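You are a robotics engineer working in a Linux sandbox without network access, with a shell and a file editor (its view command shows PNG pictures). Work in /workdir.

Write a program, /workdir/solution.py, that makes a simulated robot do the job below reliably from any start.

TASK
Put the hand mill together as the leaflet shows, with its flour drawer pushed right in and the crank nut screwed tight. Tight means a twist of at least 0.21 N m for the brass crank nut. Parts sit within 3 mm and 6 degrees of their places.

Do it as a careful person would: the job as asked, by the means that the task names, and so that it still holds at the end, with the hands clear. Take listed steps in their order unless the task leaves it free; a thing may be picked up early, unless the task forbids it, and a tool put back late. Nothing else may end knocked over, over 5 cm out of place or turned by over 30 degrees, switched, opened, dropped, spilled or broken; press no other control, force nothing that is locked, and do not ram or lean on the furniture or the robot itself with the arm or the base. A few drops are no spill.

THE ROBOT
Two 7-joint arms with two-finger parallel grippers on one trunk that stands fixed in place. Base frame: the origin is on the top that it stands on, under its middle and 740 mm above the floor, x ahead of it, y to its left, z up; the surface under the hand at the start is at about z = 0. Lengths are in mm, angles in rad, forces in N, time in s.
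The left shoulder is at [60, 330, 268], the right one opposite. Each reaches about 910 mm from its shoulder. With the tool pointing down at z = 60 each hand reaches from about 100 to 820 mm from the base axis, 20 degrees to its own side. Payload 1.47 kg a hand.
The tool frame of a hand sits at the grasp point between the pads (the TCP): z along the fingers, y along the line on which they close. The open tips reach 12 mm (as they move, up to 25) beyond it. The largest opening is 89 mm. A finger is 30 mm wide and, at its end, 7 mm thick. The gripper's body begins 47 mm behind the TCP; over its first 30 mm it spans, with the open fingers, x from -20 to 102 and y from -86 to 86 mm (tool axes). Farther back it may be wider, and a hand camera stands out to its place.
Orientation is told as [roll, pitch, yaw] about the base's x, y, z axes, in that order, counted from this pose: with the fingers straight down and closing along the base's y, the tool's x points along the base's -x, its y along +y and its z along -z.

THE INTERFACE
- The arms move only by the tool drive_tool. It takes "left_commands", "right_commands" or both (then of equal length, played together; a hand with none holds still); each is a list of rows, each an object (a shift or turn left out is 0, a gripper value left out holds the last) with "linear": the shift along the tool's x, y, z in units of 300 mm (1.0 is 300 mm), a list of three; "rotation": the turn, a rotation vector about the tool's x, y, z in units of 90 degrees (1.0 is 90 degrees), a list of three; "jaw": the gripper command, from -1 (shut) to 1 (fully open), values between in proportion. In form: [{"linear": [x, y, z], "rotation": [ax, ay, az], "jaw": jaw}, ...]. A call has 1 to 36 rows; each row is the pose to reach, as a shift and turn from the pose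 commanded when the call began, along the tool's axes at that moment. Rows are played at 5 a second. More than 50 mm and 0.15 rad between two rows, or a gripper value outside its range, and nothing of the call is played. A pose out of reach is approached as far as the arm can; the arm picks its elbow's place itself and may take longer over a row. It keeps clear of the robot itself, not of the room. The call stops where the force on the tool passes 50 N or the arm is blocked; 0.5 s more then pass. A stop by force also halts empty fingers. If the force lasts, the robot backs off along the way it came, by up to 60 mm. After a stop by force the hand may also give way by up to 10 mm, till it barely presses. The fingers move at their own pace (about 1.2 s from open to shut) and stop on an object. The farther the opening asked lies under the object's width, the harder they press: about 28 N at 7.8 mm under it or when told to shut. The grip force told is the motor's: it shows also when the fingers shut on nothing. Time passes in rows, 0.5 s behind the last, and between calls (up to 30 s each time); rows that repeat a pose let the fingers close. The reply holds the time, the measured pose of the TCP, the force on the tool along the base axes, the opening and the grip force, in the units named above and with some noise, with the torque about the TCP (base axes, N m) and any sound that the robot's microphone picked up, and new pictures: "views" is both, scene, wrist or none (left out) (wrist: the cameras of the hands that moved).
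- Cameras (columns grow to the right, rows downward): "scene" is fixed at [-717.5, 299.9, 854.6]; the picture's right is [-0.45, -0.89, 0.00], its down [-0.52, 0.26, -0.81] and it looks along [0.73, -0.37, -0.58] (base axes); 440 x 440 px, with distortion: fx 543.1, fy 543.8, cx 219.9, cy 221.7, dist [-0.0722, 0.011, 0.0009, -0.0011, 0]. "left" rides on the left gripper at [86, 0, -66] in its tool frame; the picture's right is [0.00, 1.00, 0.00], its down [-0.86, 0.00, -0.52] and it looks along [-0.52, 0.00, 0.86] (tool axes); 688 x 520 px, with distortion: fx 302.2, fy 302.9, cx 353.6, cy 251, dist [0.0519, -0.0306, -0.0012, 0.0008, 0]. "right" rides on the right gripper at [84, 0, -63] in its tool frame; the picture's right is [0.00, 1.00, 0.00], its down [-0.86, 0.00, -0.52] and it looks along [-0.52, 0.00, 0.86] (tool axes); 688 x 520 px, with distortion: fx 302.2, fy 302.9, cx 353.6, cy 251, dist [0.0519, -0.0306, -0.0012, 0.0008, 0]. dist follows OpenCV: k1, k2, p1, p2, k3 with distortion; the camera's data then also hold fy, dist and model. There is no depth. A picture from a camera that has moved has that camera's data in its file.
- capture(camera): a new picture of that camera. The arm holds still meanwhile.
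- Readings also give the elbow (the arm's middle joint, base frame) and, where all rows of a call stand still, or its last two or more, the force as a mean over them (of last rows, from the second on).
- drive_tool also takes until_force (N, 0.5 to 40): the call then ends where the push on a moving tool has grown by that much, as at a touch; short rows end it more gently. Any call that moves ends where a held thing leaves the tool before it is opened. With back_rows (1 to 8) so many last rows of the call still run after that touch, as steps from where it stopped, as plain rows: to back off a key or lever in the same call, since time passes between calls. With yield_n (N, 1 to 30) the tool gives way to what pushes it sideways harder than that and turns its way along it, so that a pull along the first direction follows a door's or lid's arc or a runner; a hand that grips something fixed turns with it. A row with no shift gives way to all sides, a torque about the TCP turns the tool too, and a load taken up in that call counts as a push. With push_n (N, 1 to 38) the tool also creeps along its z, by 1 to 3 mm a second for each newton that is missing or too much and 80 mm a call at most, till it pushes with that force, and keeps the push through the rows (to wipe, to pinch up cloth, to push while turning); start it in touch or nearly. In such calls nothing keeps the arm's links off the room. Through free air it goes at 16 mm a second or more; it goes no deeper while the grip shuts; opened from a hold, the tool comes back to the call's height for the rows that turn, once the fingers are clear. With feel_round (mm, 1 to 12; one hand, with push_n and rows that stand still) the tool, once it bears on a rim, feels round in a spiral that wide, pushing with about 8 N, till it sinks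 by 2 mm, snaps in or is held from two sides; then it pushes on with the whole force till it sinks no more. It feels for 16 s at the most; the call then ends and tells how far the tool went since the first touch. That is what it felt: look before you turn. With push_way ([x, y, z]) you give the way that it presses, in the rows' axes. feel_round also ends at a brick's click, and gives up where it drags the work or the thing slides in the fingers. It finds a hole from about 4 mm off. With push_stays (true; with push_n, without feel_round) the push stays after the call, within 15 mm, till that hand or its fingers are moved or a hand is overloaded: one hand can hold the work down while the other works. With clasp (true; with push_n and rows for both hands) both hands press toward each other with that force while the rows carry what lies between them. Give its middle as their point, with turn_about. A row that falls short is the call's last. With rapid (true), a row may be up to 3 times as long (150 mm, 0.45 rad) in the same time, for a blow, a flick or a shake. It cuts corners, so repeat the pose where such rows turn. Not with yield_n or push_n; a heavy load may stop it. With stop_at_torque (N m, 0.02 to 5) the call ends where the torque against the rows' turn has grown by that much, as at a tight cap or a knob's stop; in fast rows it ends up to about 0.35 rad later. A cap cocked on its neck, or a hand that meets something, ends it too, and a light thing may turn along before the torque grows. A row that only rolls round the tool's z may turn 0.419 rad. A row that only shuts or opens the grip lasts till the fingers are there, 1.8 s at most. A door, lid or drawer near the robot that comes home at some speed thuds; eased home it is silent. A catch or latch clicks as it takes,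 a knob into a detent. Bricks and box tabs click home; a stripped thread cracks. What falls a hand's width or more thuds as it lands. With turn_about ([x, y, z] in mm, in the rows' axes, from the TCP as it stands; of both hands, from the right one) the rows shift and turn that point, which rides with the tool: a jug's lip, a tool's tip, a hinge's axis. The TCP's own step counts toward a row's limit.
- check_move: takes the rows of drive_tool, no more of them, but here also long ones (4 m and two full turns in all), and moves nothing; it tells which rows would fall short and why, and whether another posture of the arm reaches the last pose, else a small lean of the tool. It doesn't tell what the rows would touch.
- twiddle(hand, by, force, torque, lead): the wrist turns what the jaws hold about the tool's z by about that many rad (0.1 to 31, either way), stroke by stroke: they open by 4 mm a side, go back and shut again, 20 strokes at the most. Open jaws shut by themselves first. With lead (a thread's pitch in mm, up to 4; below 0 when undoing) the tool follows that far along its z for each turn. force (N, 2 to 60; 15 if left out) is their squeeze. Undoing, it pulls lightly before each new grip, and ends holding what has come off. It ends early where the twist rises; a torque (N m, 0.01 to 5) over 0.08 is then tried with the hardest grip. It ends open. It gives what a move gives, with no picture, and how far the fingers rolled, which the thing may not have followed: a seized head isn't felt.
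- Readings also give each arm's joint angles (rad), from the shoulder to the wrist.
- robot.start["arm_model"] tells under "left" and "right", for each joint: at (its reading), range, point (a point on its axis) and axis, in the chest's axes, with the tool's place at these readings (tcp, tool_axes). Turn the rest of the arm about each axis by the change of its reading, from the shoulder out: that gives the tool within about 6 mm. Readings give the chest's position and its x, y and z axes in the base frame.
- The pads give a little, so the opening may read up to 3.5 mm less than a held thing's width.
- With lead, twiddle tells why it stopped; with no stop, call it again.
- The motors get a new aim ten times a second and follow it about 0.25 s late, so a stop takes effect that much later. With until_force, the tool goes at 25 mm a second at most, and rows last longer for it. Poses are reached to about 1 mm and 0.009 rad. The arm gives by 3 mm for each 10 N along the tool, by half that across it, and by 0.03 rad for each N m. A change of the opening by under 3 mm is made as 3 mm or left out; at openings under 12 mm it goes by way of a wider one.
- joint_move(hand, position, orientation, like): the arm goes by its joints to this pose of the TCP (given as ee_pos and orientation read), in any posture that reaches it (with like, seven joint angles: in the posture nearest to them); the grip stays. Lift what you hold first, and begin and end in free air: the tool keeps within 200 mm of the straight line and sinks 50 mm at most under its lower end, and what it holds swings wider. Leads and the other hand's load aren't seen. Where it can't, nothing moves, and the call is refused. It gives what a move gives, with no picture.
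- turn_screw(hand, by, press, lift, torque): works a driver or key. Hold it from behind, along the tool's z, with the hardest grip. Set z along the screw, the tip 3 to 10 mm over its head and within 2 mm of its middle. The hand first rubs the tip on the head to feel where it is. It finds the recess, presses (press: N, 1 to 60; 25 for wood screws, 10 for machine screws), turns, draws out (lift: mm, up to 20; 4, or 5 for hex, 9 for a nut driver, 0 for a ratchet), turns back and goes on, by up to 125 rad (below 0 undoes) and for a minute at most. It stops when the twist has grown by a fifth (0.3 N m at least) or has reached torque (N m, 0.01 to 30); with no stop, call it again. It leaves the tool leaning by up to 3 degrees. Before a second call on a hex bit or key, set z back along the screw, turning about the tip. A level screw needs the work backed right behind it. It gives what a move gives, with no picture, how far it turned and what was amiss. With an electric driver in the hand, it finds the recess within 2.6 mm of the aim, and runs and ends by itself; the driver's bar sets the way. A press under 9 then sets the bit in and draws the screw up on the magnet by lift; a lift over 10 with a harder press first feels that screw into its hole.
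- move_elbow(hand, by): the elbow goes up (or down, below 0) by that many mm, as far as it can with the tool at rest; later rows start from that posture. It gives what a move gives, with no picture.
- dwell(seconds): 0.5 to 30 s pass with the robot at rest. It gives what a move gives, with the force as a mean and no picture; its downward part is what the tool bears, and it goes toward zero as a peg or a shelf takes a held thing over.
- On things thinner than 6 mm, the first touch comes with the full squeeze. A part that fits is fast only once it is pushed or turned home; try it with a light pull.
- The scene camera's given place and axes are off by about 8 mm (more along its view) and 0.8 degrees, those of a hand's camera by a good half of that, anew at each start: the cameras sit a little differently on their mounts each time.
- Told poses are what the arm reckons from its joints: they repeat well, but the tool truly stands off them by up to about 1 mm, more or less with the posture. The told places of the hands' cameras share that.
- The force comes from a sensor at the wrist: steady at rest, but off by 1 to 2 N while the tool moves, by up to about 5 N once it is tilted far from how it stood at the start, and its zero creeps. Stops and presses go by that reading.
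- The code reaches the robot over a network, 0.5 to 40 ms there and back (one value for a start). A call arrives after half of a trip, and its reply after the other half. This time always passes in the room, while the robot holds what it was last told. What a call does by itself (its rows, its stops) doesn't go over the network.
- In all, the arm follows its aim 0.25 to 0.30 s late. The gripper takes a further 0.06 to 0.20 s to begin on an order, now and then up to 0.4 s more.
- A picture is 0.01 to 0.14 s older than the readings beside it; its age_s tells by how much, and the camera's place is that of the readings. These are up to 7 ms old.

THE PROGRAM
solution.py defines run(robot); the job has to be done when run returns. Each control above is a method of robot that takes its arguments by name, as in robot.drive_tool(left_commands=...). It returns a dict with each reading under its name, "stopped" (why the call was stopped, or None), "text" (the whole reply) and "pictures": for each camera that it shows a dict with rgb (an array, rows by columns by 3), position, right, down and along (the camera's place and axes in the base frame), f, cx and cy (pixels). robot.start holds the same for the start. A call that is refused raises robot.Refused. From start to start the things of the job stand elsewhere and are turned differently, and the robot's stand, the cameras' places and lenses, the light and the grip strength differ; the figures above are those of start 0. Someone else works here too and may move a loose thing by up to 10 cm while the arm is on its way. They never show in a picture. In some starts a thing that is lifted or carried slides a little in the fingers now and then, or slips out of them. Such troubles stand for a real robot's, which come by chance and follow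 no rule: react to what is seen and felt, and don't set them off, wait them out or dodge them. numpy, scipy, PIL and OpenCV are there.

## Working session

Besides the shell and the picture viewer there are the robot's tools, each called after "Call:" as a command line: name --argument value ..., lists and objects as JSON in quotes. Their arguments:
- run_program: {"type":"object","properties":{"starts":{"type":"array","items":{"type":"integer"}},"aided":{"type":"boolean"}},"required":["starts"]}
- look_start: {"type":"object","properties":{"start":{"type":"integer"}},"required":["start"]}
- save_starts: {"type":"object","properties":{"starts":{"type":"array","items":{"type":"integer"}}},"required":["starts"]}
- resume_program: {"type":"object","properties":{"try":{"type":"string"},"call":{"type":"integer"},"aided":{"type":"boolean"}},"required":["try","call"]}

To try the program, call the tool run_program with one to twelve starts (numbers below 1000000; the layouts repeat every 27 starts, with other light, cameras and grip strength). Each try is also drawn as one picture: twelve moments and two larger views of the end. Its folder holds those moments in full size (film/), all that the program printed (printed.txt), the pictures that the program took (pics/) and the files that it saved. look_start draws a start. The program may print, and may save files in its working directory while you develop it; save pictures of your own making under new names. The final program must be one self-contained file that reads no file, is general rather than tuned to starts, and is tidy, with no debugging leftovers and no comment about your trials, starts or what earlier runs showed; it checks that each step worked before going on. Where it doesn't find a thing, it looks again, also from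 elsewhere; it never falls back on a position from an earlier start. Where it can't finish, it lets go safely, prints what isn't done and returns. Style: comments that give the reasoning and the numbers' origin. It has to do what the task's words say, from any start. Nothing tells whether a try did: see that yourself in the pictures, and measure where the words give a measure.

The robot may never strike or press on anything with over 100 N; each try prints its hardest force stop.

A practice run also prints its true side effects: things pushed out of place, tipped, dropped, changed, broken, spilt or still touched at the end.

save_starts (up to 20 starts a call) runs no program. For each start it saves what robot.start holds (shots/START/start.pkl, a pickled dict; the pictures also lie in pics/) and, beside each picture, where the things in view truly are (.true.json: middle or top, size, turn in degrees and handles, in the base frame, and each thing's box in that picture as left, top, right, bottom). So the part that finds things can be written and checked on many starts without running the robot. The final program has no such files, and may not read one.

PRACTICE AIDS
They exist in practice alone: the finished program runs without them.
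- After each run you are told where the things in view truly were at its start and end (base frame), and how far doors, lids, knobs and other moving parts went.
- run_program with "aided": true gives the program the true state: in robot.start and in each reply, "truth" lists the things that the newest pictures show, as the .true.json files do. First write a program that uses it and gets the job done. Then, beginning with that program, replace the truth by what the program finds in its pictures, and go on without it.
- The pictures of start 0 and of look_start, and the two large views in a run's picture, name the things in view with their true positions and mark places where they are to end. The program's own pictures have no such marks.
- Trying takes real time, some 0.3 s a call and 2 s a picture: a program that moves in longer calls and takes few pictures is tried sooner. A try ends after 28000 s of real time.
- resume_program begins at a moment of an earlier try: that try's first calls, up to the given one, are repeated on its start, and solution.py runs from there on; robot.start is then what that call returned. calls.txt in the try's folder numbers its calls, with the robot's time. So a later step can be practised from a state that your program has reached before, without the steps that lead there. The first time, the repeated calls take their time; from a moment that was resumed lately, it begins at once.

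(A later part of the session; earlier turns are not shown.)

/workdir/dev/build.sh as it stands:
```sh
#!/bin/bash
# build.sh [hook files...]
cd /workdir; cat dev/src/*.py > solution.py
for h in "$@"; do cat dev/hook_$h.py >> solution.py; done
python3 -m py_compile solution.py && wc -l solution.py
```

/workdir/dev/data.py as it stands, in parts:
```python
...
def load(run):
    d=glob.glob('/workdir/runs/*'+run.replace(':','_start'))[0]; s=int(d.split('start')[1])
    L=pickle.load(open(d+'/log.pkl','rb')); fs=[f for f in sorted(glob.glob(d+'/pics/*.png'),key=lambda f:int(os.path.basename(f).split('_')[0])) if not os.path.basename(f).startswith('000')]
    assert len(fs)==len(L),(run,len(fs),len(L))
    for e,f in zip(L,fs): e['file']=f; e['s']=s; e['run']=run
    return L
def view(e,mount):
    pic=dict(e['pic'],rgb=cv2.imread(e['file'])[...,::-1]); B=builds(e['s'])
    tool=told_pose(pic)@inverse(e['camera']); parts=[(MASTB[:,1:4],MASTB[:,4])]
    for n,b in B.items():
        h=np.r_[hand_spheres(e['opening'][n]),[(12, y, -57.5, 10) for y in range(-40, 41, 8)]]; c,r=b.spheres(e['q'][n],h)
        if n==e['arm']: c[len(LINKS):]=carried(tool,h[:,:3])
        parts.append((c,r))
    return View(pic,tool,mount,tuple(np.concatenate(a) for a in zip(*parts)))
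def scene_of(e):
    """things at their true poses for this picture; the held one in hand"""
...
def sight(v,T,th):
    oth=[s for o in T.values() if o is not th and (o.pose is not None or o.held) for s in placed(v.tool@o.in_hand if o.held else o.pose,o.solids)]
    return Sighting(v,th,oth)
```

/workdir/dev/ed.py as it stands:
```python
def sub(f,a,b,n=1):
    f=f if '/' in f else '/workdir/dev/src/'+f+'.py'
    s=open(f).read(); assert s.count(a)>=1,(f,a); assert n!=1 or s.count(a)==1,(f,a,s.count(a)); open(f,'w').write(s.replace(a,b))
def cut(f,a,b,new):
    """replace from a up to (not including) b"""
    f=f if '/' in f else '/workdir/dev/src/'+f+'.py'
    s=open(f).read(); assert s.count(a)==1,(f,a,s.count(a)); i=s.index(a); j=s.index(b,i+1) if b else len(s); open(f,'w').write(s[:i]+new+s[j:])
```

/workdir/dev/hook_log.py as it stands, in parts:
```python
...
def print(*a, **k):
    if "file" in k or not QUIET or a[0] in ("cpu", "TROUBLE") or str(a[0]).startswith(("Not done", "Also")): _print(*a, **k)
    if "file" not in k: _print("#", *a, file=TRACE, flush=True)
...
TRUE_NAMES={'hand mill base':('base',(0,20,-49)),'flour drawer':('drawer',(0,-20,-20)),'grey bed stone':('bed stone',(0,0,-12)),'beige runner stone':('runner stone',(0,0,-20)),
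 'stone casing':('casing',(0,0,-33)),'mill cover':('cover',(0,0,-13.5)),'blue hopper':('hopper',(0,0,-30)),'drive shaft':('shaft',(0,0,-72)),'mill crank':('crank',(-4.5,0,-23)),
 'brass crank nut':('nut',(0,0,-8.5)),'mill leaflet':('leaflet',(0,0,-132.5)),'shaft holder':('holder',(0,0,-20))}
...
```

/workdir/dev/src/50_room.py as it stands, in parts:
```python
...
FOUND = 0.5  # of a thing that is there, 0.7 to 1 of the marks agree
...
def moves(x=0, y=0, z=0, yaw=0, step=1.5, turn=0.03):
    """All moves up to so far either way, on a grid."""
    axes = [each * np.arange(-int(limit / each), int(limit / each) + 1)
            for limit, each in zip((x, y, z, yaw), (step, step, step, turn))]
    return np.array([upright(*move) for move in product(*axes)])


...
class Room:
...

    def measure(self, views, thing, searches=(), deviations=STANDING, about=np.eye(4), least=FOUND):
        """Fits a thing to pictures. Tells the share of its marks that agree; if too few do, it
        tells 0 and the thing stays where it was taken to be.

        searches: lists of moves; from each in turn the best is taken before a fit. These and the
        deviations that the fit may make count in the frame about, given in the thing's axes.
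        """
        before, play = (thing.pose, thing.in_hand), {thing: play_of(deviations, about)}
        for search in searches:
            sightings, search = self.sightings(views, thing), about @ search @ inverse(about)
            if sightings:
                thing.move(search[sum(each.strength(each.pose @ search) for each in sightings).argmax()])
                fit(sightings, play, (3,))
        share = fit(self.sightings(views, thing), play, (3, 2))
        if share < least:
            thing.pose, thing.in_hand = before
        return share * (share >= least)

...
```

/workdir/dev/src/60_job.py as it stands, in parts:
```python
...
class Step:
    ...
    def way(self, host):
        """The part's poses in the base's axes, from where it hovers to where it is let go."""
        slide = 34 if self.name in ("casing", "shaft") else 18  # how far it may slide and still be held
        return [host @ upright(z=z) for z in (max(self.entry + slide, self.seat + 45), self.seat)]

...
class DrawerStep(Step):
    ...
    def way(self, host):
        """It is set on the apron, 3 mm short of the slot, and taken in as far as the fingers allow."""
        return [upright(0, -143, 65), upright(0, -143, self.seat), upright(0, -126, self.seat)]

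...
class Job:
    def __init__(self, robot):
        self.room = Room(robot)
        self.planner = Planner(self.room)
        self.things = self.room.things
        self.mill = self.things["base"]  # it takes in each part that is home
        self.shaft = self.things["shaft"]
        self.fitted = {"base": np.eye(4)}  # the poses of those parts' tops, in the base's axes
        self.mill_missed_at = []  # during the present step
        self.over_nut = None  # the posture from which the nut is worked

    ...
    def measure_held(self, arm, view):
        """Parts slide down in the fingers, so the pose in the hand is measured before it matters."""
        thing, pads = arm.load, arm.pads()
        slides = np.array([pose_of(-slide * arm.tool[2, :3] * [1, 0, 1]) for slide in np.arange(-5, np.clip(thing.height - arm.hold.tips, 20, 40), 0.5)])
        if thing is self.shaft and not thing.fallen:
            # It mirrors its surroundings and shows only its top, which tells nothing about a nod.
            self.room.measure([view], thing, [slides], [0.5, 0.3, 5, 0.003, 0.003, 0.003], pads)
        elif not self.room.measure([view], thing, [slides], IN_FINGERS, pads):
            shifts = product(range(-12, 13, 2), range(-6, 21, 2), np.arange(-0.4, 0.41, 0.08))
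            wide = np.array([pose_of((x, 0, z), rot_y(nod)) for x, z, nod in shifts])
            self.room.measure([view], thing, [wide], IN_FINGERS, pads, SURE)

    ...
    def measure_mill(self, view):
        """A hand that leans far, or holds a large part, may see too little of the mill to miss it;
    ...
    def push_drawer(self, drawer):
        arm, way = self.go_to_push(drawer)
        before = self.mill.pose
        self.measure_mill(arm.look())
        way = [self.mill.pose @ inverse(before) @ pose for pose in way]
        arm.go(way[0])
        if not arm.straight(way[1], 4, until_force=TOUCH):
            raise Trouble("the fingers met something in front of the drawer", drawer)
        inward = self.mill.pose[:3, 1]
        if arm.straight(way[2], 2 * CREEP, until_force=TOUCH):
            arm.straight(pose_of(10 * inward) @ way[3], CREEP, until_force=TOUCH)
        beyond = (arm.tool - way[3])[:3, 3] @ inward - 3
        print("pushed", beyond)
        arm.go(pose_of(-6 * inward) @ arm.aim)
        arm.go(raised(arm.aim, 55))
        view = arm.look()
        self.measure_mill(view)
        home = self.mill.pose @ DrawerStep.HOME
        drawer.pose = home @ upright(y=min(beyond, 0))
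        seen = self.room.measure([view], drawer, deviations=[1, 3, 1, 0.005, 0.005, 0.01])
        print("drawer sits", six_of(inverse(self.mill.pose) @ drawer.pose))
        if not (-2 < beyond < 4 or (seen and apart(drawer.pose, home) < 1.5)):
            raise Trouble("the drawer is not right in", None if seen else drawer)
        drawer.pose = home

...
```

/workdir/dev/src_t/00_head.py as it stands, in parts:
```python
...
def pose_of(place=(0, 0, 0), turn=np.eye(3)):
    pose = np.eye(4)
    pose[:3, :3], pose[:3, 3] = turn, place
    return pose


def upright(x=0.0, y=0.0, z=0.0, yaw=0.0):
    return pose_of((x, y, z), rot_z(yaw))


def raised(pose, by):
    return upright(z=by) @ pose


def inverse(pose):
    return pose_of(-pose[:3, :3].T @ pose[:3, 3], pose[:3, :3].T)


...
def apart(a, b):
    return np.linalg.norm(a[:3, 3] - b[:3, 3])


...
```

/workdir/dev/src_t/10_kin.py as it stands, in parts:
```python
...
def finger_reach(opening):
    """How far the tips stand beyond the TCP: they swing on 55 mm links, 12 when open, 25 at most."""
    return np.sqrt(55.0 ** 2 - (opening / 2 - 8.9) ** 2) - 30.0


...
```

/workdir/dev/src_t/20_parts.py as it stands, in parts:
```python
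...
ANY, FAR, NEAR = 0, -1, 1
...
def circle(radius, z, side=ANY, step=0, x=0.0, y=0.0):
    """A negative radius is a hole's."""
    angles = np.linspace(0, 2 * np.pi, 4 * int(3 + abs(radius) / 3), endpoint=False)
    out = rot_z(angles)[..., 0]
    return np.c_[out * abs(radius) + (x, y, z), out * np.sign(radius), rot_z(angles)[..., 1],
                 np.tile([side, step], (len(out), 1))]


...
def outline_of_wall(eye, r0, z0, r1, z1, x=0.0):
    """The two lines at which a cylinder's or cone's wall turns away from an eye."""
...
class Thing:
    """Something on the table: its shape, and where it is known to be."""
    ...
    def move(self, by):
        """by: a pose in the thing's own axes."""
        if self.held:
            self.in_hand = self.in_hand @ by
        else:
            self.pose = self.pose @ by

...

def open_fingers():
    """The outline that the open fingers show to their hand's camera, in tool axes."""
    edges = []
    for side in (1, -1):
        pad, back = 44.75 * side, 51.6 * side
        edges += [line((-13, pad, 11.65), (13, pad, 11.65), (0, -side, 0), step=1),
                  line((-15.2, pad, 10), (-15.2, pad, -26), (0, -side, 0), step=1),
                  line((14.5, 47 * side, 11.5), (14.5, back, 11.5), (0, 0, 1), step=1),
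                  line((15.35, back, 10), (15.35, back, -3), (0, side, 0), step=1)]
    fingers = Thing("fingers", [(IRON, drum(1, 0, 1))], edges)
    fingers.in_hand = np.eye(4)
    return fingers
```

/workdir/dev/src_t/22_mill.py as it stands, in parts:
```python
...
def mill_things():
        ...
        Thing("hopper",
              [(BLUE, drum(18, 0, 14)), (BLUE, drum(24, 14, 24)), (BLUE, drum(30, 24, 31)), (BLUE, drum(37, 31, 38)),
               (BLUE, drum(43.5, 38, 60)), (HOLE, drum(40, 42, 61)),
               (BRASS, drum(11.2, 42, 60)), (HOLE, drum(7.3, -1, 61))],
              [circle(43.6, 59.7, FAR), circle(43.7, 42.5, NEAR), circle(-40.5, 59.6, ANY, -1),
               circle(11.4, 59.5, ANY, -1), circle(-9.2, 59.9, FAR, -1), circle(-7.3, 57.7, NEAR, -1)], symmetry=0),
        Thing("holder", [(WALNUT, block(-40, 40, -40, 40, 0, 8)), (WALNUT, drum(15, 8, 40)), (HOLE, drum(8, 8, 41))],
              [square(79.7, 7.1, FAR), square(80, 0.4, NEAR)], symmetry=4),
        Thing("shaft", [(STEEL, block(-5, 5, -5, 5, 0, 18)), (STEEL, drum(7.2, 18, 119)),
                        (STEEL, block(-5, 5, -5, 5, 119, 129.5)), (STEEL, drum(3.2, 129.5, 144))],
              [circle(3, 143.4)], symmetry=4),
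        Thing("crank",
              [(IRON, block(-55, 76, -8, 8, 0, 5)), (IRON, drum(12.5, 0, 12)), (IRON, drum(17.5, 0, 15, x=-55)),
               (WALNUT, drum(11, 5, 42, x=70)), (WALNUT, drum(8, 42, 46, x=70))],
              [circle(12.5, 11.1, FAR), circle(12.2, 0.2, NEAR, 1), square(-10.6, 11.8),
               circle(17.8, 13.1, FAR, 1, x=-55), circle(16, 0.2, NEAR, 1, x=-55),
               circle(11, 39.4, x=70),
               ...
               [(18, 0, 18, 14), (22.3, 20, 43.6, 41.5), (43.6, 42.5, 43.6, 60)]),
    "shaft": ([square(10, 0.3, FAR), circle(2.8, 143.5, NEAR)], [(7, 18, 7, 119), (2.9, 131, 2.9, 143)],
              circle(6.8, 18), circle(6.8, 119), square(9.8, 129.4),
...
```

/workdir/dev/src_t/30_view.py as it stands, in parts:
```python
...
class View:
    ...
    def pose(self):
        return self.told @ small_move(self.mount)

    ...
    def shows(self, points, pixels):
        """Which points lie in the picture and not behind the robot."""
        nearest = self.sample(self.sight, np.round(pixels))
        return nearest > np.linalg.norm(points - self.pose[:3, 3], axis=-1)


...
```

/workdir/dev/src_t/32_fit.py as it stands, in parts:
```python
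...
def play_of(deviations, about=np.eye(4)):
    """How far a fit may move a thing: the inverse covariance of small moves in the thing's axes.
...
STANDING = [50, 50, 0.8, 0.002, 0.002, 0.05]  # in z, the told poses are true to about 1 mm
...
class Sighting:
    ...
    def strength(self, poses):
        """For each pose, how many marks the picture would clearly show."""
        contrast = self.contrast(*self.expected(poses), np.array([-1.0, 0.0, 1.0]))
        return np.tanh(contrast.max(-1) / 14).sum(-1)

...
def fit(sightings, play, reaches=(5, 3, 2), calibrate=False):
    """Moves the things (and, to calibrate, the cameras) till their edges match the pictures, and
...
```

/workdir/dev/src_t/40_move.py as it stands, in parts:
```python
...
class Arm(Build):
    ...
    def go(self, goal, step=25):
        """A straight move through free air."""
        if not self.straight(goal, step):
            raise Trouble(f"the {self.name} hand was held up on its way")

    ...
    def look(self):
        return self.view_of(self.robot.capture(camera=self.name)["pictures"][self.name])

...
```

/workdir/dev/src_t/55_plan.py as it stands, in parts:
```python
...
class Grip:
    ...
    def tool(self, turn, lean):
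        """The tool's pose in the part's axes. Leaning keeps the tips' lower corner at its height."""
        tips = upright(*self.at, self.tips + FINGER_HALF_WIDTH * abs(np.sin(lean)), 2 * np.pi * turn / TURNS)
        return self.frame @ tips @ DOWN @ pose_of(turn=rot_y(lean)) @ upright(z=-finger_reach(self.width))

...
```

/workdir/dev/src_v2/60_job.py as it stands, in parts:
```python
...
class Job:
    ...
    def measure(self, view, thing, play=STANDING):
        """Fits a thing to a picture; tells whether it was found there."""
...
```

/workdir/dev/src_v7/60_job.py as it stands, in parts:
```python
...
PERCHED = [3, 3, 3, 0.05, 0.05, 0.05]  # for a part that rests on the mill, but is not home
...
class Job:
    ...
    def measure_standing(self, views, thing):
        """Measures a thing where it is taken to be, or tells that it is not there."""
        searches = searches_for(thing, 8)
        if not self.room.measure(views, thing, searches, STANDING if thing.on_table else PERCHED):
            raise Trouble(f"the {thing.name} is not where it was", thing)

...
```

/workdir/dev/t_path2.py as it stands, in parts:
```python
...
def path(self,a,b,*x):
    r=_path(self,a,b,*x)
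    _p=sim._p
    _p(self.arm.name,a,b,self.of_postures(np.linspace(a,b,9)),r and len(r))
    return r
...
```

View /workdir/dev/v.png

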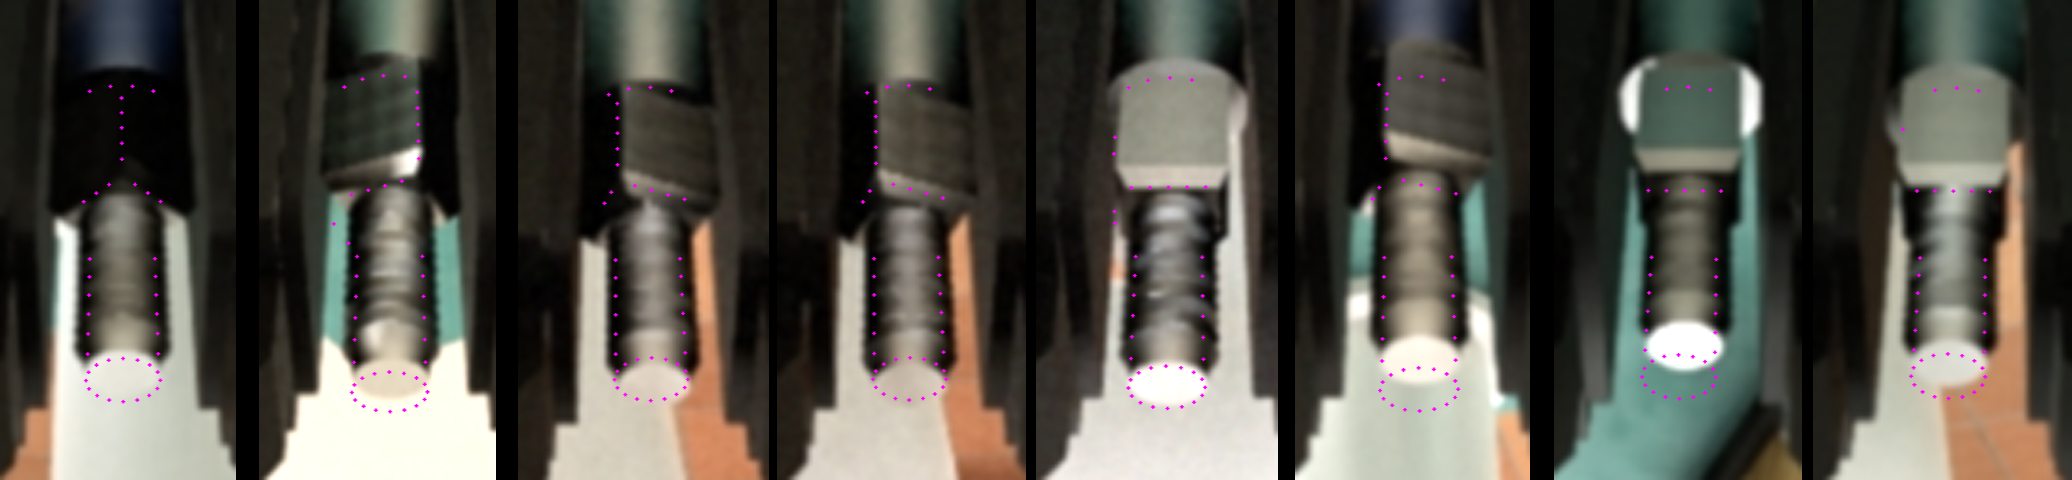

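```bash
cd /workdir/dev; export OMP_NUM_THREADS=1 OPENBLAS_NUM_THREADS=1; cat > t_e.py <<'E'
from data import *
rows=[]; ims=[]
for d in sorted(glob.glob('/workdir/runs/019*')+glob.glob('/workdir/runs/02[02-35-9]*')+glob.glob('/workdir/runs/03[0-7]*')):
    r=os.path.basename(d).replace('_start',':')
    try: L=load(r)
    except Exception as x: continue
    for e in [e for e in L if e['load'] and e['load'][0]=='shaft' and e['truth'] and any(t['name']=='drive shaft' for t in e['truth'])]:
        T=scene_of(e); v=view(e,e['mount']); th=T['shaft']; true=th.in_hand.copy(); out=[]
        ih=e['load'][1].copy(); ih[:3,3]=[0,0,124.5] if abs(ih[2,2])>.999 else ih[:3,3]
        for rad,st,far in ((3.7,0,1),(3.7,1,1),(3.7,1,0)):
            th.in_hand=ih.copy()
            def ef(eye):
                w=[x for x in outline_of_wall(eye,rad,131,rad,142.5)]
                for x in w: x[:,10]=st
                return np.concatenate([circle(3,143.4,NEAR,-1)]+[circle(3,143.4,FAR)]*far+w)
            th.edges_from=ef
            pads=inverse(ih)@upright(z=finger_reach(14.2)-6); play={th:play_of([.5,.3,5,.003,.003,.003],pads)}
            srch=np.array([pose_of(-s*v.tool[2,:3]*[1,0,1]+[0,y,0]) for s in np.arange(-5,40,.5) for y in [-1,-.5,0,.5,1]]); srch=pads@srch@inverse(pads)
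            s=sight(v,T,th)
            if len(s.edges)<8: out+=[np.nan]*2; continue
            th.move(srch[s.strength(s.pose@srch).argmax()]); fit([s],play,(3,)); s=sight(v,T,th); sh=fit([s],play,(3,2))
            out+=[sh,th.in_hand[2,3]-true[2,3]]
        rows.append(out)
        if np.nanmax(np.abs(out[1::2]))>1.8: print(r,e['call'],np.round(out,2))
rows=np.array(rows); print(len(rows),np.nanmean(rows[:,::2],0),np.nanmean(rows[:,1::2],0),np.nanstd(rows[:,1::2],0),np.nanmin(rows[:,::2],0))
E
python3 t_e.py 2>&1 | tail -30
```

```text
022:18 198 [0.44 3.03 0.44 3.03 1.   0.07]
022:18 201 [0.52 3.41 0.52 3.41 0.88 0.45]
022:18 205 [0.75 3.29 0.75 3.29 1.   0.54]
022:23 189 [0.73 3.69 0.73 3.69 0.73 3.69]
022:23 194 [0.82 0.97 0.82 0.97 0.67 4.06]
030:25 284 [ 0.48  2.6   0.48  2.6   1.   -0.3 ]
030:26 357 [0.88 1.83 0.88 1.83 0.71 2.09]
030:26 362 [0.6  2.43 0.6  2.43 0.65 2.65]
037:21 264 [0.92 2.59 0.92 2.59 0.69 2.83]
037:25 385 [ 0.6   2.42  0.6   2.42  0.94 -0.64]
037:26 239 [0.8  1.89 0.8  1.89 0.71 2.02]
037:26 252 [0.72 2.02 0.72 2.02 0.59 2.23]
41 [0.84 0.84 0.87] [1.19 1.19 1.04] [1.07 1.07 1.04] [0.44 0.44 0.59]
```

```bash
cd /workdir/dev; cat > e.py <<'E'
from ed import *
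sub('20_parts','''def open_fingers():''','''class Shaft(Thing):
    def edges_from(self, eye):
        """In the hand, its bright top may stand against a bright wall; the dark stud under it always shows."""
        if self.held and not self.fallen:
            return np.concatenate([circle(3, 143.4, NEAR, -1)] + outline_of_wall(eye, 3.7, 131, 3.7, 142.5))
        return super().edges_from(eye)


def open_fingers():''')
sub('22_mill','Thing("shaft",','Shaft("shaft",')
sub('22_mill','(2.9, 131, 2.9, 143)','(3.6, 131, 3.6, 142.5)')
sub('60_job','''            self.room.measure([view], thing, [slides], [0.5, 0.3, 5, 0.003, 0.003, 0.003], pads)
''','''            slides = np.concatenate([across @ slides for across in moves(y=1, step=0.5)])
            self.room.measure([view], thing, [slides], [0.5, 0.3, 5, 0.003, 0.003, 0.003], pads)
''')
sub('50_room','''    def measure(self, views, thing, searches=(), deviations=STANDING, about=np.eye(4), least=FOUND):''','''    def measure(self, views, thing, searches=(), deviations=STANDING, about=np.eye(4), least=FOUND, reluctance=0.0):''')
sub('50_room','''        deviations that the fit may make count in the frame about, given in the thing's axes.
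''','''        deviations that the fit may make count in the frame about, given in the thing's axes.
        reluctance: how many more marks a move has to bring, by the square of its length.
''')
sub('50_room','''            sightings, search = self.sightings(views, thing), about @ search @ inverse(about)
            if sightings:
                thing.move(search[sum(each.strength(each.pose @ search) for each in sightings).argmax()])
''','''            costs = reluctance * (search[:, :3, 3] ** 2).sum(1)
            sightings, search = self.sightings(views, thing), about @ search @ inverse(about)
            if sightings:
                thing.move(search[(sum(each.strength(each.pose @ search) for each in sightings) - costs).argmax()])
''')
sub('50_room','''STANDING if thing.on_table else PERCHED)''','''STANDING if thing.on_table else PERCHED, reluctance=0.06)''')
sub('60_job','''        beyond = (arm.tool - way[3])[:3, 3] @ inward - 3
        print("pushed", beyond)
        arm.go(pose_of(-6 * inward) @ arm.aim)
        arm.go(raised(arm.aim, 55))
        view = arm.look()
        self.measure_mill(view)
''','''        stopped_at, end = arm.tool, inverse(self.mill.pose) @ way[3]
        arm.go(pose_of(-6 * inward) @ arm.aim)
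        arm.go(raised(arm.aim, 55))
        view = arm.look()
        self.measure_mill(view)
        beyond = (inverse(self.mill.pose) @ stopped_at - end)[1, 3] - 3
        print("pushed", beyond)
''')
E
python3 e.py; grep -n "def push_drawer" -A28 src/60_job.py; ./build.sh log
```

```text
460:    def push_drawer(self, drawer):
461-        arm, way = self.go_to_push(drawer)
462-        before = self.mill.pose
463-        self.measure_mill(arm.look())
464-        way = [self.mill.pose @ inverse(before) @ pose for pose in way]
465-        arm.go(way[0])
466-        if not arm.straight(way[1], 4, until_force=TOUCH):
467-            raise Trouble("the fingers met something in front of the drawer", drawer)
468-        inward = self.mill.pose[:3, 1]
469-        if arm.straight(way[2], 2 * CREEP, until_force=TOUCH):
470-            arm.straight(pose_of(10 * inward) @ way[3], CREEP, until_force=TOUCH)
471-        stopped_at, end = arm.tool, inverse(self.mill.pose) @ way[3]
472-        arm.go(pose_of(-6 * inward) @ arm.aim)
473-        arm.go(raised(arm.aim, 55))
474-        view = arm.look()
475-        self.measure_mill(view)
476-        beyond = (inverse(self.mill.pose) @ stopped_at - end)[1, 3] - 3
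477-        print("pushed", beyond)
478-        home = self.mill.pose @ DrawerStep.HOME
479-        drawer.pose = home @ upright(y=min(beyond, 0))
480-        seen = self.room.measure([view], drawer, deviations=[1, 3, 1, 0.005, 0.005, 0.01])
481-        print("drawer sits", six_of(inverse(self.mill.pose) @ drawer.pose))
482-        if not (-2 < beyond < 4 or (seen and apart(drawer.pose, home) < 1.5)):
483-            raise Trouble("the drawer is not right in", None if seen else drawer)
484-        drawer.pose = home
485-
486-    # --- The nut -----------------------------------------------------------------------------
487-
488-    def look_at_nut(self, arm, wrist):
2889 solution.py
```

```bash
cd /workdir/dev; cat > e.py <<'E'
from ed import *
sub('60_job','''        if not (-2 < beyond < 4 or (seen and apart(drawer.pose, home) < 1.5)):
''','''        # Either measure may be 2 mm off; a drawer that keeps stopping that near is at its stop.
        doubt, self.pushes = 1.5 + 0.7 * self.pushes, self.pushes + 1
        if not (abs(beyond - 1) < 1.5 + doubt or (seen and apart(drawer.pose, home) < doubt)):
''')
sub('60_job','''        self.over_nut = None  #''','''        self.pushes = 0  # how often the drawer has been pushed
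        self.over_nut = None  #''')
E
python3 e.py; ./build.sh log
```

```text
2892 solution.py
```

Call:
run_program --starts '[108,109,110,111,112,114,115,116,117,118,119]' --aided true

```text
start 108: the program ran to its end; ended at 877 s after 419 calls; force stops 0; side effects: none; picture: runs/038_start108/film.png
truly, at the start (base frame, mm): hand mill base middle [188.0, -224.0, 49.0], turned -126.0 degrees; flour drawer middle [121.0, -39.0, 20.0], turned 40.0 degrees; grey bed stone middle [438.0, -379.0, 12.0], turned 70.0 degrees; beige runner stone middle [271.0, -491.0, 20.0], turned -160.0 degrees; stone casing middle [255.0, 48.0, 33.0], turned 15.0 degrees; mill cover middle [48.0, 123.0, 14.0], turned -52.0 degrees; blue hopper middle [540.0, -158.0, 30.0], turned -41.0 degrees; drive shaft middle [626.0, -238.0, 80.0], turned -46.0 degrees; mill crank middle [196.0, 176.0, 23.0], turned -118.0 degrees; brass crank nut middle [302.0, -117.0, 9.0], turned -77.0 degrees; mill leaflet middle [565.0, 83.0, 133.0], turned -44.0 degrees; shaft holder middle [626.0, -238.0, 20.0], turned -46.0 degrees
truly, at the end (base frame, mm): hand mill base middle [188.0, -224.0, 49.0], turned -126.0 degrees; flour drawer middle [164.0, -207.0, 35.0], turned -126.0 degrees; grey bed stone middle [204.0, -236.0, 74.0], turned 53.0 degrees; beige runner stone middle [204.0, -237.0, 106.0], turned 59.0 degrees; stone casing middle [204.0, -236.0, 95.0], turned -41.0 degrees; mill cover middle [204.0, -237.0, 135.0], turned -20.0 degrees; blue hopper middle [204.0, -237.0, 164.0], turned 61.0 degrees; drive shaft middle [204.0, -237.0, 182.0], turned 56.0 degrees; mill crank middle [201.0, -241.0, 251.0], turned -124.0 degrees; brass crank nut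 middle [204.0, -237.0, 248.0], turned -98.0 degrees
TROUBLE bed stone the fingers did not get round the bed stone
TROUBLE ->  bed stone [ 416. -457.    0.] err [-1.  1.  0.] tilt 0/0 call 71
cpu 81 calls 419 pics 90 MB 466

start 109: the program ran to its end; ended at 853 s after 403 calls; force stops 0; side effects: none; picture: runs/038_start109/film.png
truly, at the start (base frame, mm): hand mill base middle [430.0, 124.0, 49.0], turned 52.0 degrees; flour drawer middle [301.0, 328.0, 20.0], turned -159.0 degrees; grey bed stone middle [357.0, -47.0, 12.0], turned -70.0 degrees; stone casing middle [598.0, 229.0, 33.0], turned 165.0 degrees; mill cover middle [478.0, 356.0, 14.0], turned -85.0 degrees; blue hopper middle [198.0, 106.0, 30.0], turned 66.0 degrees; drive shaft middle [134.0, -204.0, 80.0], turned -138.0 degrees; mill crank middle [599.0, 434.0, 23.0], turned -64.0 degrees; brass crank nut middle [251.0, -110.0, 9.0], turned 88.0 degrees; mill leaflet middle [570.0, -88.0, 133.0], turned -133.0 degrees
truly, at the end (base frame, mm): hand mill base middle [430.0, 124.0, 49.0], turned 52.0 degrees; flour drawer middle [454.0, 105.0, 35.0], turned 52.0 degrees; beige runner stone middle [414.0, 136.0, 106.0], turned 56.0 degrees; stone casing middle [415.0, 136.0, 95.0], turned 148.0 degrees; mill cover middle [414.0, 136.0, 135.0], turned -123.0 degrees; blue hopper middle [415.0, 137.0, 164.0], turned 30.0 degrees; drive shaft middle [414.0, 136.0, 182.0], turned 52.0 degrees; mill crank middle [417.0, 140.0, 251.0], turned 52.0 degrees; brass crank nut middle [414.0, 136.0, 248.0], turned 123.0 degrees
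TROUBLE drawer the drawer caught on its slot
cpu 76 calls 403 pics 75 MB 441

start 110: the program ran to its end; ended at 741 s after 340 calls; force stops 0; side effects: none; picture: runs/038_start110/film.png
truly, at the start (base frame, mm): hand mill base middle [291.0, -352.0, 49.0], turned -21.0 degrees; flour drawer middle [332.0, -118.0, 20.0], turned 40.0 degrees; grey bed stone middle [522.0, -375.0, 12.0], turned 47.0 degrees; beige runner stone middle [429.0, -99.0, 20.0], turned 130.0 degrees; stone casing middle [381.0, 11.0, 33.0], turned -62.0 degrees; mill cover middle [137.0, -67.0, 14.0], turned -28.0 degrees; blue hopper middle [482.0, -252.0, 30.0], turned 116.0 degrees; drive shaft middle [649.0, -240.0, 80.0], turned -22.0 degrees; mill crank middle [360.0, 200.0, 23.0], turned -88.0 degrees; brass crank nut middle [637.0, -358.0, 9.0], turned -39.0 degrees; mill leaflet middle [674.0, -21.0, 133.0], turned -47.0 degrees; shaft holder middle [649.0, -240.0, 20.0], turned -22.0 degrees
truly, at the end (base frame, mm): hand mill base middle [291.0, -352.0, 49.0], turned -21.0 degrees; flour drawer middle [280.0, -380.0, 35.0], turned -21.0 degrees; grey bed stone middle [298.0, -333.0, 74.0], turned -112.0 degrees; beige runner stone middle [298.0, -334.0, 106.0], turned -16.0 degrees; stone casing middle [298.0, -334.0, 95.0], turned -37.0 degrees; mill cover middle [298.0, -334.0, 135.0], turned -161.0 degrees; blue hopper middle [298.0, -334.0, 164.0], turned 142.0 degrees; drive shaft middle [298.0, -334.0, 182.0], turned 161.0 degrees; mill crank middle [302.0, -336.0, 251.0], turned -19.0 degrees; brass crank nut middle [298.0, -334.0, 248.0], turned 92.0 degrees
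TROUBLE bed stone the fingers did not get round the bed stone
TROUBLE ->  bed stone [ 520. -313.    0.] err [-0. -1.  0.] tilt 0/0 call 71
cpu 71 calls 340 pics 66 MB 473

start 111: the program ran to its end; ended at 759 s after 347 calls; force stops 0; side effects: none; picture: runs/038_start111/film.png
truly, at the start (base frame, mm): hand mill base middle [447.0, -132.0, 49.0], turned -135.0 degrees; flour drawer middle [137.0, -83.0, 20.0], turned -50.0 degrees; grey bed stone middle [424.0, -434.0, 12.0], turned 27.0 degrees; beige runner stone middle [332.0, -374.0, 20.0], turned 31.0 degrees; stone casing middle [336.0, 171.0, 33.0], turned 153.0 degrees; mill cover middle [234.0, -252.0, 14.0], turned -101.0 degrees; blue hopper middle [387.0, -268.0, 30.0], turned -129.0 degrees; drive shaft middle [590.0, -253.0, 80.0], turned -67.0 degrees; mill crank middle [241.0, 88.0, 23.0], turned 138.0 degrees; brass crank nut middle [571.0, -422.0, 9.0], turned 105.0 degrees; mill leaflet middle [617.0, 18.0, 133.0], turned -38.0 degrees
truly, at the end (base frame, mm): hand mill base middle [447.0, -132.0, 49.0], turned -135.0 degrees; flour drawer middle [426.0, -111.0, 35.0], turned -135.0 degrees; beige runner stone middle [461.0, -146.0, 106.0], turned -41.0 degrees; stone casing middle [461.0, -146.0, 95.0], turned 106.0 degrees; mill cover middle [460.0, -146.0, 135.0], turned -59.0 degrees; blue hopper middle [461.0, -146.0, 164.0], turned -107.0 degrees; drive shaft middle [461.0, -146.0, 182.0], turned 45.0 degrees; mill crank middle [458.0, -149.0, 251.0], turned -135.0 degrees; brass crank nut middle [461.0, -146.0, 248.0], turned -115.0 degrees
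cpu 75 calls 347 pics 66 MB 480

start 112: the program ran to its end; ended at 725 s after 327 calls; force stops 0; side effects: none; picture: runs/038_start112/film.png
truly, at the start (base frame, mm): hand mill base middle [403.0, -144.0, 49.0], turned -40.0 degrees; flour drawer middle [220.0, -302.0, 20.0], turned 167.0 degrees; grey bed stone middle [596.0, -458.0, 12.0], turned -130.0 degrees; beige runner stone middle [479.0, -392.0, 20.0], turned -79.0 degrees; stone casing middle [350.0, 31.0, 33.0], turned 81.0 degrees; mill cover middle [239.0, -45.0, 14.0], turned -76.0 degrees; blue hopper middle [621.0, -251.0, 30.0], turned -75.0 degrees; drive shaft middle [723.0, -341.0, 80.0], turned -24.0 degrees; mill crank middle [315.0, 258.0, 23.0], turned 99.0 degrees; brass crank nut middle [428.0, -303.0, 9.0], turned -16.0 degrees; mill leaflet middle [613.0, 49.0, 133.0], turned -48.0 degrees
truly, at the end (base frame, mm): hand mill base middle [403.0, -144.0, 49.0], turned -40.0 degrees; flour drawer middle [384.0, -167.0, 35.0], turned -40.0 degrees; beige runner stone middle [416.0, -130.0, 106.0], turned -125.0 degrees; stone casing middle [416.0, -130.0, 95.0], turned 41.0 degrees; mill cover middle [416.0, -130.0, 135.0], turned -68.0 degrees; blue hopper middle [416.0, -130.0, 164.0], turned -47.0 degrees; drive shaft middle [416.0, -130.0, 182.0], turned -37.0 degrees; mill crank middle [420.0, -133.0, 251.0], turned -38.0 degrees; brass crank nut middle [416.0, -130.0, 248.0], turned -104.0 degrees
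cpu 98 calls 327 pics 62 MB 433

start 114: the program ran to its end; ended at 730 s after 349 calls; force stops 0; side effects: none; picture: runs/038_start114/film.png
truly, at the start (base frame, mm): hand mill base middle [277.0, -346.0, 49.0], turned -159.0 degrees; flour drawer middle [303.0, -78.0, 20.0], turned 94.0 degrees; grey bed stone middle [789.0, -351.0, 12.0], turned -177.0 degrees; beige runner stone middle [398.0, -470.0, 20.0], turned -80.0 degrees; stone casing middle [385.0, 24.0, 33.0], turned -49.0 degrees; mill cover middle [164.0, 27.0, 14.0], turned -33.0 degrees; blue hopper middle [514.0, -146.0, 30.0], turned -40.0 degrees; drive shaft middle [635.0, -407.0, 80.0], turned -42.0 degrees; brass crank nut middle [558.0, -246.0, 9.0], turned -10.0 degrees; mill leaflet middle [678.0, -64.0, 133.0], turned -45.0 degrees; shaft holder middle [635.0, -407.0, 20.0], turned -42.0 degrees
truly, at the end (base frame, mm): hand mill base middle [277.0, -346.0, 49.0], turned -159.0 degrees; flour drawer middle [267.0, -317.0, 35.0], turned -159.0 degrees; stone casing middle [284.0, -365.0, 95.0], turned -51.0 degrees; mill cover middle [283.0, -365.0, 135.0], turned -37.0 degrees; blue hopper middle [283.0, -365.0, 164.0], turned 46.0 degrees; drive shaft middle [283.0, -365.0, 182.0], turned -158.0 degrees; mill crank middle [278.0, -367.0, 251.0], turned -158.0 degrees; brass crank nut middle [282.0, -365.0, 248.0], turned 136.0 degrees
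cpu 72 calls 349 pics 68 MB 459

start 115: the program ran to its end; ended at 1023 s after 494 calls; force stops 0; side effects: none; picture: runs/038_start115/film.png
truly, at the start (base frame, mm): hand mill base middle [276.0, -149.0, 49.0], turned -31.0 degrees; flour drawer middle [85.0, -83.0, 20.0], turned 108.0 degrees; grey bed stone middle [412.0, -31.0, 12.0], turned 80.0 degrees; beige runner stone middle [384.0, -277.0, 20.0], turned -149.0 degrees; stone casing middle [265.0, 78.0, 33.0], turned -36.0 degrees; mill cover middle [106.0, 116.0, 14.0], turned -11.0 degrees; blue hopper middle [511.0, -124.0, 30.0], turned -144.0 degrees; drive shaft middle [591.0, -355.0, 80.0], turned -74.0 degrees; mill crank middle [279.0, 253.0, 23.0], turned 61.0 degrees; brass crank nut middle [486.0, -276.0, 9.0], turned 56.0 degrees; mill leaflet middle [554.0, 84.0, 133.0], turned -49.0 degrees
truly, at the end (base frame, mm): hand mill base middle [276.0, -149.0, 49.0], turned -31.0 degrees; flour drawer middle [261.0, -175.0, 35.0], turned -31.0 degrees; stone casing middle [286.0, -132.0, 95.0], turned -40.0 degrees; mill cover middle [286.0, -131.0, 135.0], turned -19.0 degrees; blue hopper middle [287.0, -131.0, 164.0], turned -147.0 degrees; mill crank middle [290.0, -133.0, 251.0], turned -30.0 degrees; brass crank nut middle [287.0, -131.0, 248.0], turned 129.0 degrees
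TROUBLE drawer the drawer slipped out of the fingers
TROUBLE ->  drawer [ 320. -392.    0.] err [ 0. -1.  0.] tilt 0/0 call 72
TROUBLE drawer the drawer is not right in
TROUBLE ->  drawer [ 232. -224.   15.] err [ 0. -1. -0.] tilt 1/0 call 121
TROUBLE casing the casing is not where it was
TROUBLE ->  casing [343.  60.   0.] err [-1.  1.  0.] tilt 0/0 call 195
TROUBLE casing the casing slipped out of the fingers
TROUBLE ->  casing [345.  74.   0.] err [-1.  1.  0.] tilt 0/0 call 220
TROUBLE crank the crank slipped out of the fingers
TROUBLE ->  crank [277. 248.   0.] err [-1.  0.  0.] tilt 0/0 call 372
cpu 109 calls 494 pics 106 MB 471

start 116: the program ran to its end; ended at 885 s after 425 calls; force stops 0; side effects: none; picture: runs/038_start116/film.png
truly, at the start (base frame, mm): hand mill base middle [471.0, -181.0, 49.0], turned 109.0 degrees; flour drawer middle [163.0, -241.0, 20.0], turned -172.0 degrees; grey bed stone middle [431.0, -416.0, 12.0], turned -93.0 degrees; beige runner stone middle [556.0, -528.0, 20.0], turned -143.0 degrees; stone casing middle [451.0, 192.0, 33.0], turned -14.0 degrees; mill cover middle [228.0, -51.0, 14.0], turned 173.0 degrees; blue hopper middle [306.0, -374.0, 30.0], turned 64.0 degrees; drive shaft middle [648.0, -367.0, 80.0], turned -5.0 degrees; mill crank middle [195.0, 165.0, 23.0], turned -57.0 degrees; brass crank nut middle [529.0, -351.0, 9.0], turned -105.0 degrees; shaft holder middle [648.0, -367.0, 20.0], turned -5.0 degrees
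truly, at the end (base frame, mm): hand mill base middle [471.0, -181.0, 49.0], turned 109.0 degrees; flour drawer middle [499.0, -170.0, 35.0], turned 109.0 degrees; stone casing middle [451.0, -187.0, 95.0], turned -2.0 degrees; mill cover middle [451.0, -187.0, 135.0], turned 105.0 degrees; blue hopper middle [451.0, -188.0, 164.0], turned 128.0 degrees; drive shaft middle [452.0, -188.0, 182.0], turned 20.0 degrees; mill crank middle [450.0, -183.0, 251.0], turned 110.0 degrees; brass crank nut middle [452.0, -188.0, 248.0], turned -179.0 degrees
TROUBLE casing the casing does not go in
cpu 77 calls 425 pics 90 MB 470

start 117: the program did not end by itself; ended at 199 s after 111 calls; force stops 0; side effects: quern casing is still touched; picture: runs/038_start117/film.png
truly, at the start (base frame, mm): hand mill base middle [299.0, -250.0, 49.0], turned 135.0 degrees; flour drawer middle [198.0, -143.0, 20.0], turned -58.0 degrees; grey bed stone middle [566.0, -430.0, 12.0], turned 84.0 degrees; beige runner stone middle [458.0, -95.0, 20.0], turned 157.0 degrees; stone casing middle [320.0, 22.0, 33.0], turned -45.0 degrees; mill cover middle [117.0, -49.0, 14.0], turned 48.0 degrees; blue hopper middle [563.0, -215.0, 30.0], turned -41.0 degrees; drive shaft middle [743.0, -299.0, 80.0], turned -57.0 degrees; mill crank middle [304.0, 154.0, 23.0], turned 37.0 degrees; brass crank nut middle [710.0, -432.0, 9.0], turned -179.0 degrees; mill leaflet middle [628.0, 38.0, 133.0], turned -46.0 degrees
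truly, at the end (base frame, mm): hand mill base middle [299.0, -250.0, 49.0], turned 135.0 degrees; flour drawer middle [320.0, -228.0, 35.0], turned 135.0 degrees; grey bed stone middle [285.0, -264.0, 74.0], turned 44.0 degrees; beige runner stone middle [285.0, -264.0, 106.0], turned 157.0 degrees; stone casing middle [320.0, 22.0, 97.0], turned -45.0 degrees; mill cover middle [117.0, -49.0, 14.0], turned 48.0 degrees; blue hopper middle [563.0, -215.0, 30.0], turned -41.0 degrees; drive shaft middle [743.0, -299.0, 80.0], turned -57.0 degrees; mill crank middle [304.0, 154.0, 23.0], turned 37.0 degrees; brass crank nut middle [710.0, -432.0, 9.0], turned -179.0 degrees; mill leaflet middle [628.0, 38.0, 133.0], turned -46.0 degrees

start 118: the program ran to its end; ended at 711 s after 328 calls; force stops 0; side effects: none; picture: runs/038_start118/film.png
truly, at the start (base frame, mm): hand mill base middle [412.0, -104.0, 49.0], turned 140.0 degrees; flour drawer middle [254.0, -284.0, 20.0], turned -134.0 degrees; grey bed stone middle [489.0, -548.0, 12.0], turned 53.0 degrees; beige runner stone middle [377.0, -313.0, 20.0], turned 64.0 degrees; stone casing middle [303.0, 44.0, 33.0], turned -63.0 degrees; mill cover middle [206.0, -54.0, 14.0], turned -175.0 degrees; blue hopper middle [560.0, -232.0, 30.0], turned 60.0 degrees; drive shaft middle [673.0, -323.0, 80.0], turned -53.0 degrees; mill crank middle [97.0, 109.0, 23.0], turned -97.0 degrees; brass crank nut middle [551.0, -470.0, 9.0], turned -54.0 degrees; mill leaflet middle [652.0, -13.0, 133.0], turned -51.0 degrees; shaft holder middle [673.0, -323.0, 20.0], turned -53.0 degrees
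truly, at the end (base frame, mm): hand mill base middle [412.0, -105.0, 49.0], turned 140.0 degrees; flour drawer middle [432.0, -82.0, 35.0], turned 140.0 degrees; beige runner stone middle [400.0, -120.0, 106.0], turned 54.0 degrees; stone casing middle [399.0, -120.0, 95.0], turned -80.0 degrees; mill cover middle [399.0, -120.0, 135.0], turned -102.0 degrees; blue hopper middle [399.0, -121.0, 164.0], turned 112.0 degrees; drive shaft middle [400.0, -120.0, 182.0], turned -130.0 degrees; mill crank middle [396.0, -118.0, 251.0], turned 141.0 degrees; brass crank nut middle [400.0, -120.0, 248.0], turned -62.0 degrees
cpu 68 calls 328 pics 60 MB 473

start 119: the program ran to its end; ended at 884 s after 402 calls; force stops 0; side effects: none; picture: runs/038_start119/film.png
truly, at the start (base frame, mm): hand mill base middle [298.0, -51.0, 49.0], turned -138.0 degrees; flour drawer middle [195.0, -173.0, 20.0], turned -30.0 degrees; grey bed stone middle [359.0, -246.0, 12.0], turned 132.0 degrees; beige runner stone middle [486.0, -147.0, 20.0], turned 14.0 degrees; stone casing middle [232.0, -336.0, 33.0], turned -28.0 degrees; mill cover middle [99.0, 207.0, 14.0], turned -138.0 degrees; blue hopper middle [397.0, -566.0, 30.0], turned -132.0 degrees; drive shaft middle [575.0, -390.0, 80.0], turned -33.0 degrees; mill crank middle [176.0, 112.0, 23.0], turned 30.0 degrees; brass crank nut middle [435.0, -286.0, 9.0], turned -29.0 degrees; mill leaflet middle [536.0, 42.0, 133.0], turned -45.0 degrees; shaft holder middle [575.0, -390.0, 20.0], turned -33.0 degrees
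truly, at the end (base frame, mm): hand mill base middle [298.0, -51.0, 49.0], turned -138.0 degrees; flour drawer middle [277.0, -29.0, 35.0], turned -138.0 degrees; beige runner stone middle [312.0, -66.0, 106.0], turned -134.0 degrees; stone casing middle [312.0, -66.0, 95.0], turned -54.0 degrees; mill cover middle [312.0, -66.0, 135.0], turned 38.0 degrees; blue hopper middle [312.0, -66.0, 164.0], turned -89.0 degrees; drive shaft middle [312.0, -66.0, 182.0], turned 133.0 degrees; mill crank middle [308.0, -69.0, 251.0], turned -137.0 degrees; brass crank nut middle [311.0, -66.0, 248.0], turned 69.0 degrees
cpu 81 calls 402 pics 76 MB 417
```

```bash
cd /workdir/runs/038_start117; ls -la . | head -20; cat printed.txt | tail; tail -5 calls.txt | cut -c1-300; tail -8 trace.txt | cut -c1-220; ls -la --time-style=full-iso pics | tail -3; for d in ../038_*; do echo $d $(stat -c %y $d/trace.txt); done; dmesg 2>/dev/null | tail -3; free -m
```

```text
total 1312
drwxr-xr-x  4 agent agent    4096 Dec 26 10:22 .
drwxr-xr-x 86 agent agent    4096 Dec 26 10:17 ..
-rw-r--r--  1 agent agent    2317 Jan  1  1970 calls.txt
drwxr-xr-x  2 agent agent    4096 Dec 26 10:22 film
-rw-r--r--  1 agent agent 1151254 Jan  1  1970 film.png
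drwxr-xr-x  2 agent agent    4096 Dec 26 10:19 pics
-rw-r--r--  1 agent agent       0 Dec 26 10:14 printed.txt
-rw-r--r--  1 agent agent  151278 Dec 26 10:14 solution.py
-rw-r--r--  1 agent agent   16246 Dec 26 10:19 trace.txt
107 191.2 s drive_tool
108 195.1 s drive_tool
109 197.0 s drive_tool
110 199.3 s drive_tool
111 199.4 s capture
104 t=188.6 r leg<leg<<genexpr><try_travel 0  aim [ 319.  -165.3  230.7] off [ 0.2 -0.2 -0.1] [ 4. -3. -1.] F [-0.1 -0.5  0.1] M [ 0.08 -0.04 -0.01] w 88.8  
105 t=190.2 r leg<leg<<genexpr><try_travel 0  aim [319.8  22.4 110. ] off [-0.1  0.3  0.2] [ 0. -2.  2.] F [-0.2 -0.3  0.1] M [ 0.05 -0.05 -0.01] w 88.8  
#   m check casing 0.98 [-0.4 -0.9 -0.5] [ 0. -0. -0.]
107 t=191.2 r play<straight<go<close_on 1  aim [319.3  21.5 110. ] off [-0.   0.4  0.1] [-2. -0.  3.] F [-0.2 -0.3  0.3] M [ 0.05 -0.05 -0.02] w 88.8  
108 t=195.1 r play<straight<close_on<pick 17 {'until_force': 5.0} aim [319.3  21.5  45.9] off [ 0.2 -0.2 -0.1] [-2.  2.  2.] F [ 0.1 -0.2  0.2] M [ 0.04  0.01 -0.01] w 88.8  
109 t=197.0 r play<grip<close_on<pick 1  aim [319.3  21.5  45.9] off [-0. -0.  0.] [-2. -0.  2.] F [0.3 0.  0.1] M [ 0.07  0.   -0.02] w 84.0  
110 t=199.3 r play<straight<go<pick 9  aim [319.3  21.5 110. ] off [0.1 0.3 0.2] [-2.  2.  2.] F [-0.1 -0.3 -0.9] M [ 0.05 -0.01  0.  ] w 84.0  
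#   m measure_held casing 0.74 [0.2 0.6 0.5] [ 0. -0.  0.]
-rw-r--r-- 1 agent agent 503007 1970-01-01 00:00:00.000000000 +0000 129_right.png
-rw-r--r-- 1 agent agent    274 1970-01-01 00:00:00.000000000 +0000 135_right.json
-rw-r--r-- 1 agent agent 500833 1970-01-01 00:00:00.000000000 +0000 135_right.png
../038_start108 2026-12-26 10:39:19.181088613 +0000
../038_start109 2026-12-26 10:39:17.665088557 +0000
../038_start110 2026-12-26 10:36:10.397081713 +0000
../038_start111 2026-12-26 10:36:36.245082658 +0000
../038_start112 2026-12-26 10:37:35.525084824 +0000
../038_start114 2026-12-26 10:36:16.425081933 +0000
../038_start115 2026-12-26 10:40:25.701091044 +0000
../038_start116 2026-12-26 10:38:34.857086993 +0000
../038_start117 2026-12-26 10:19:26.849045034 +0000
../038_start118 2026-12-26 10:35:25.273080064 +0000
../038_start119 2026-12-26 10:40:13.177090586 +0000
               total        used        free      shared  buff/cache   available
Mem:            3984         364        3534          13         312        3620
Swap:              0           0           0
```

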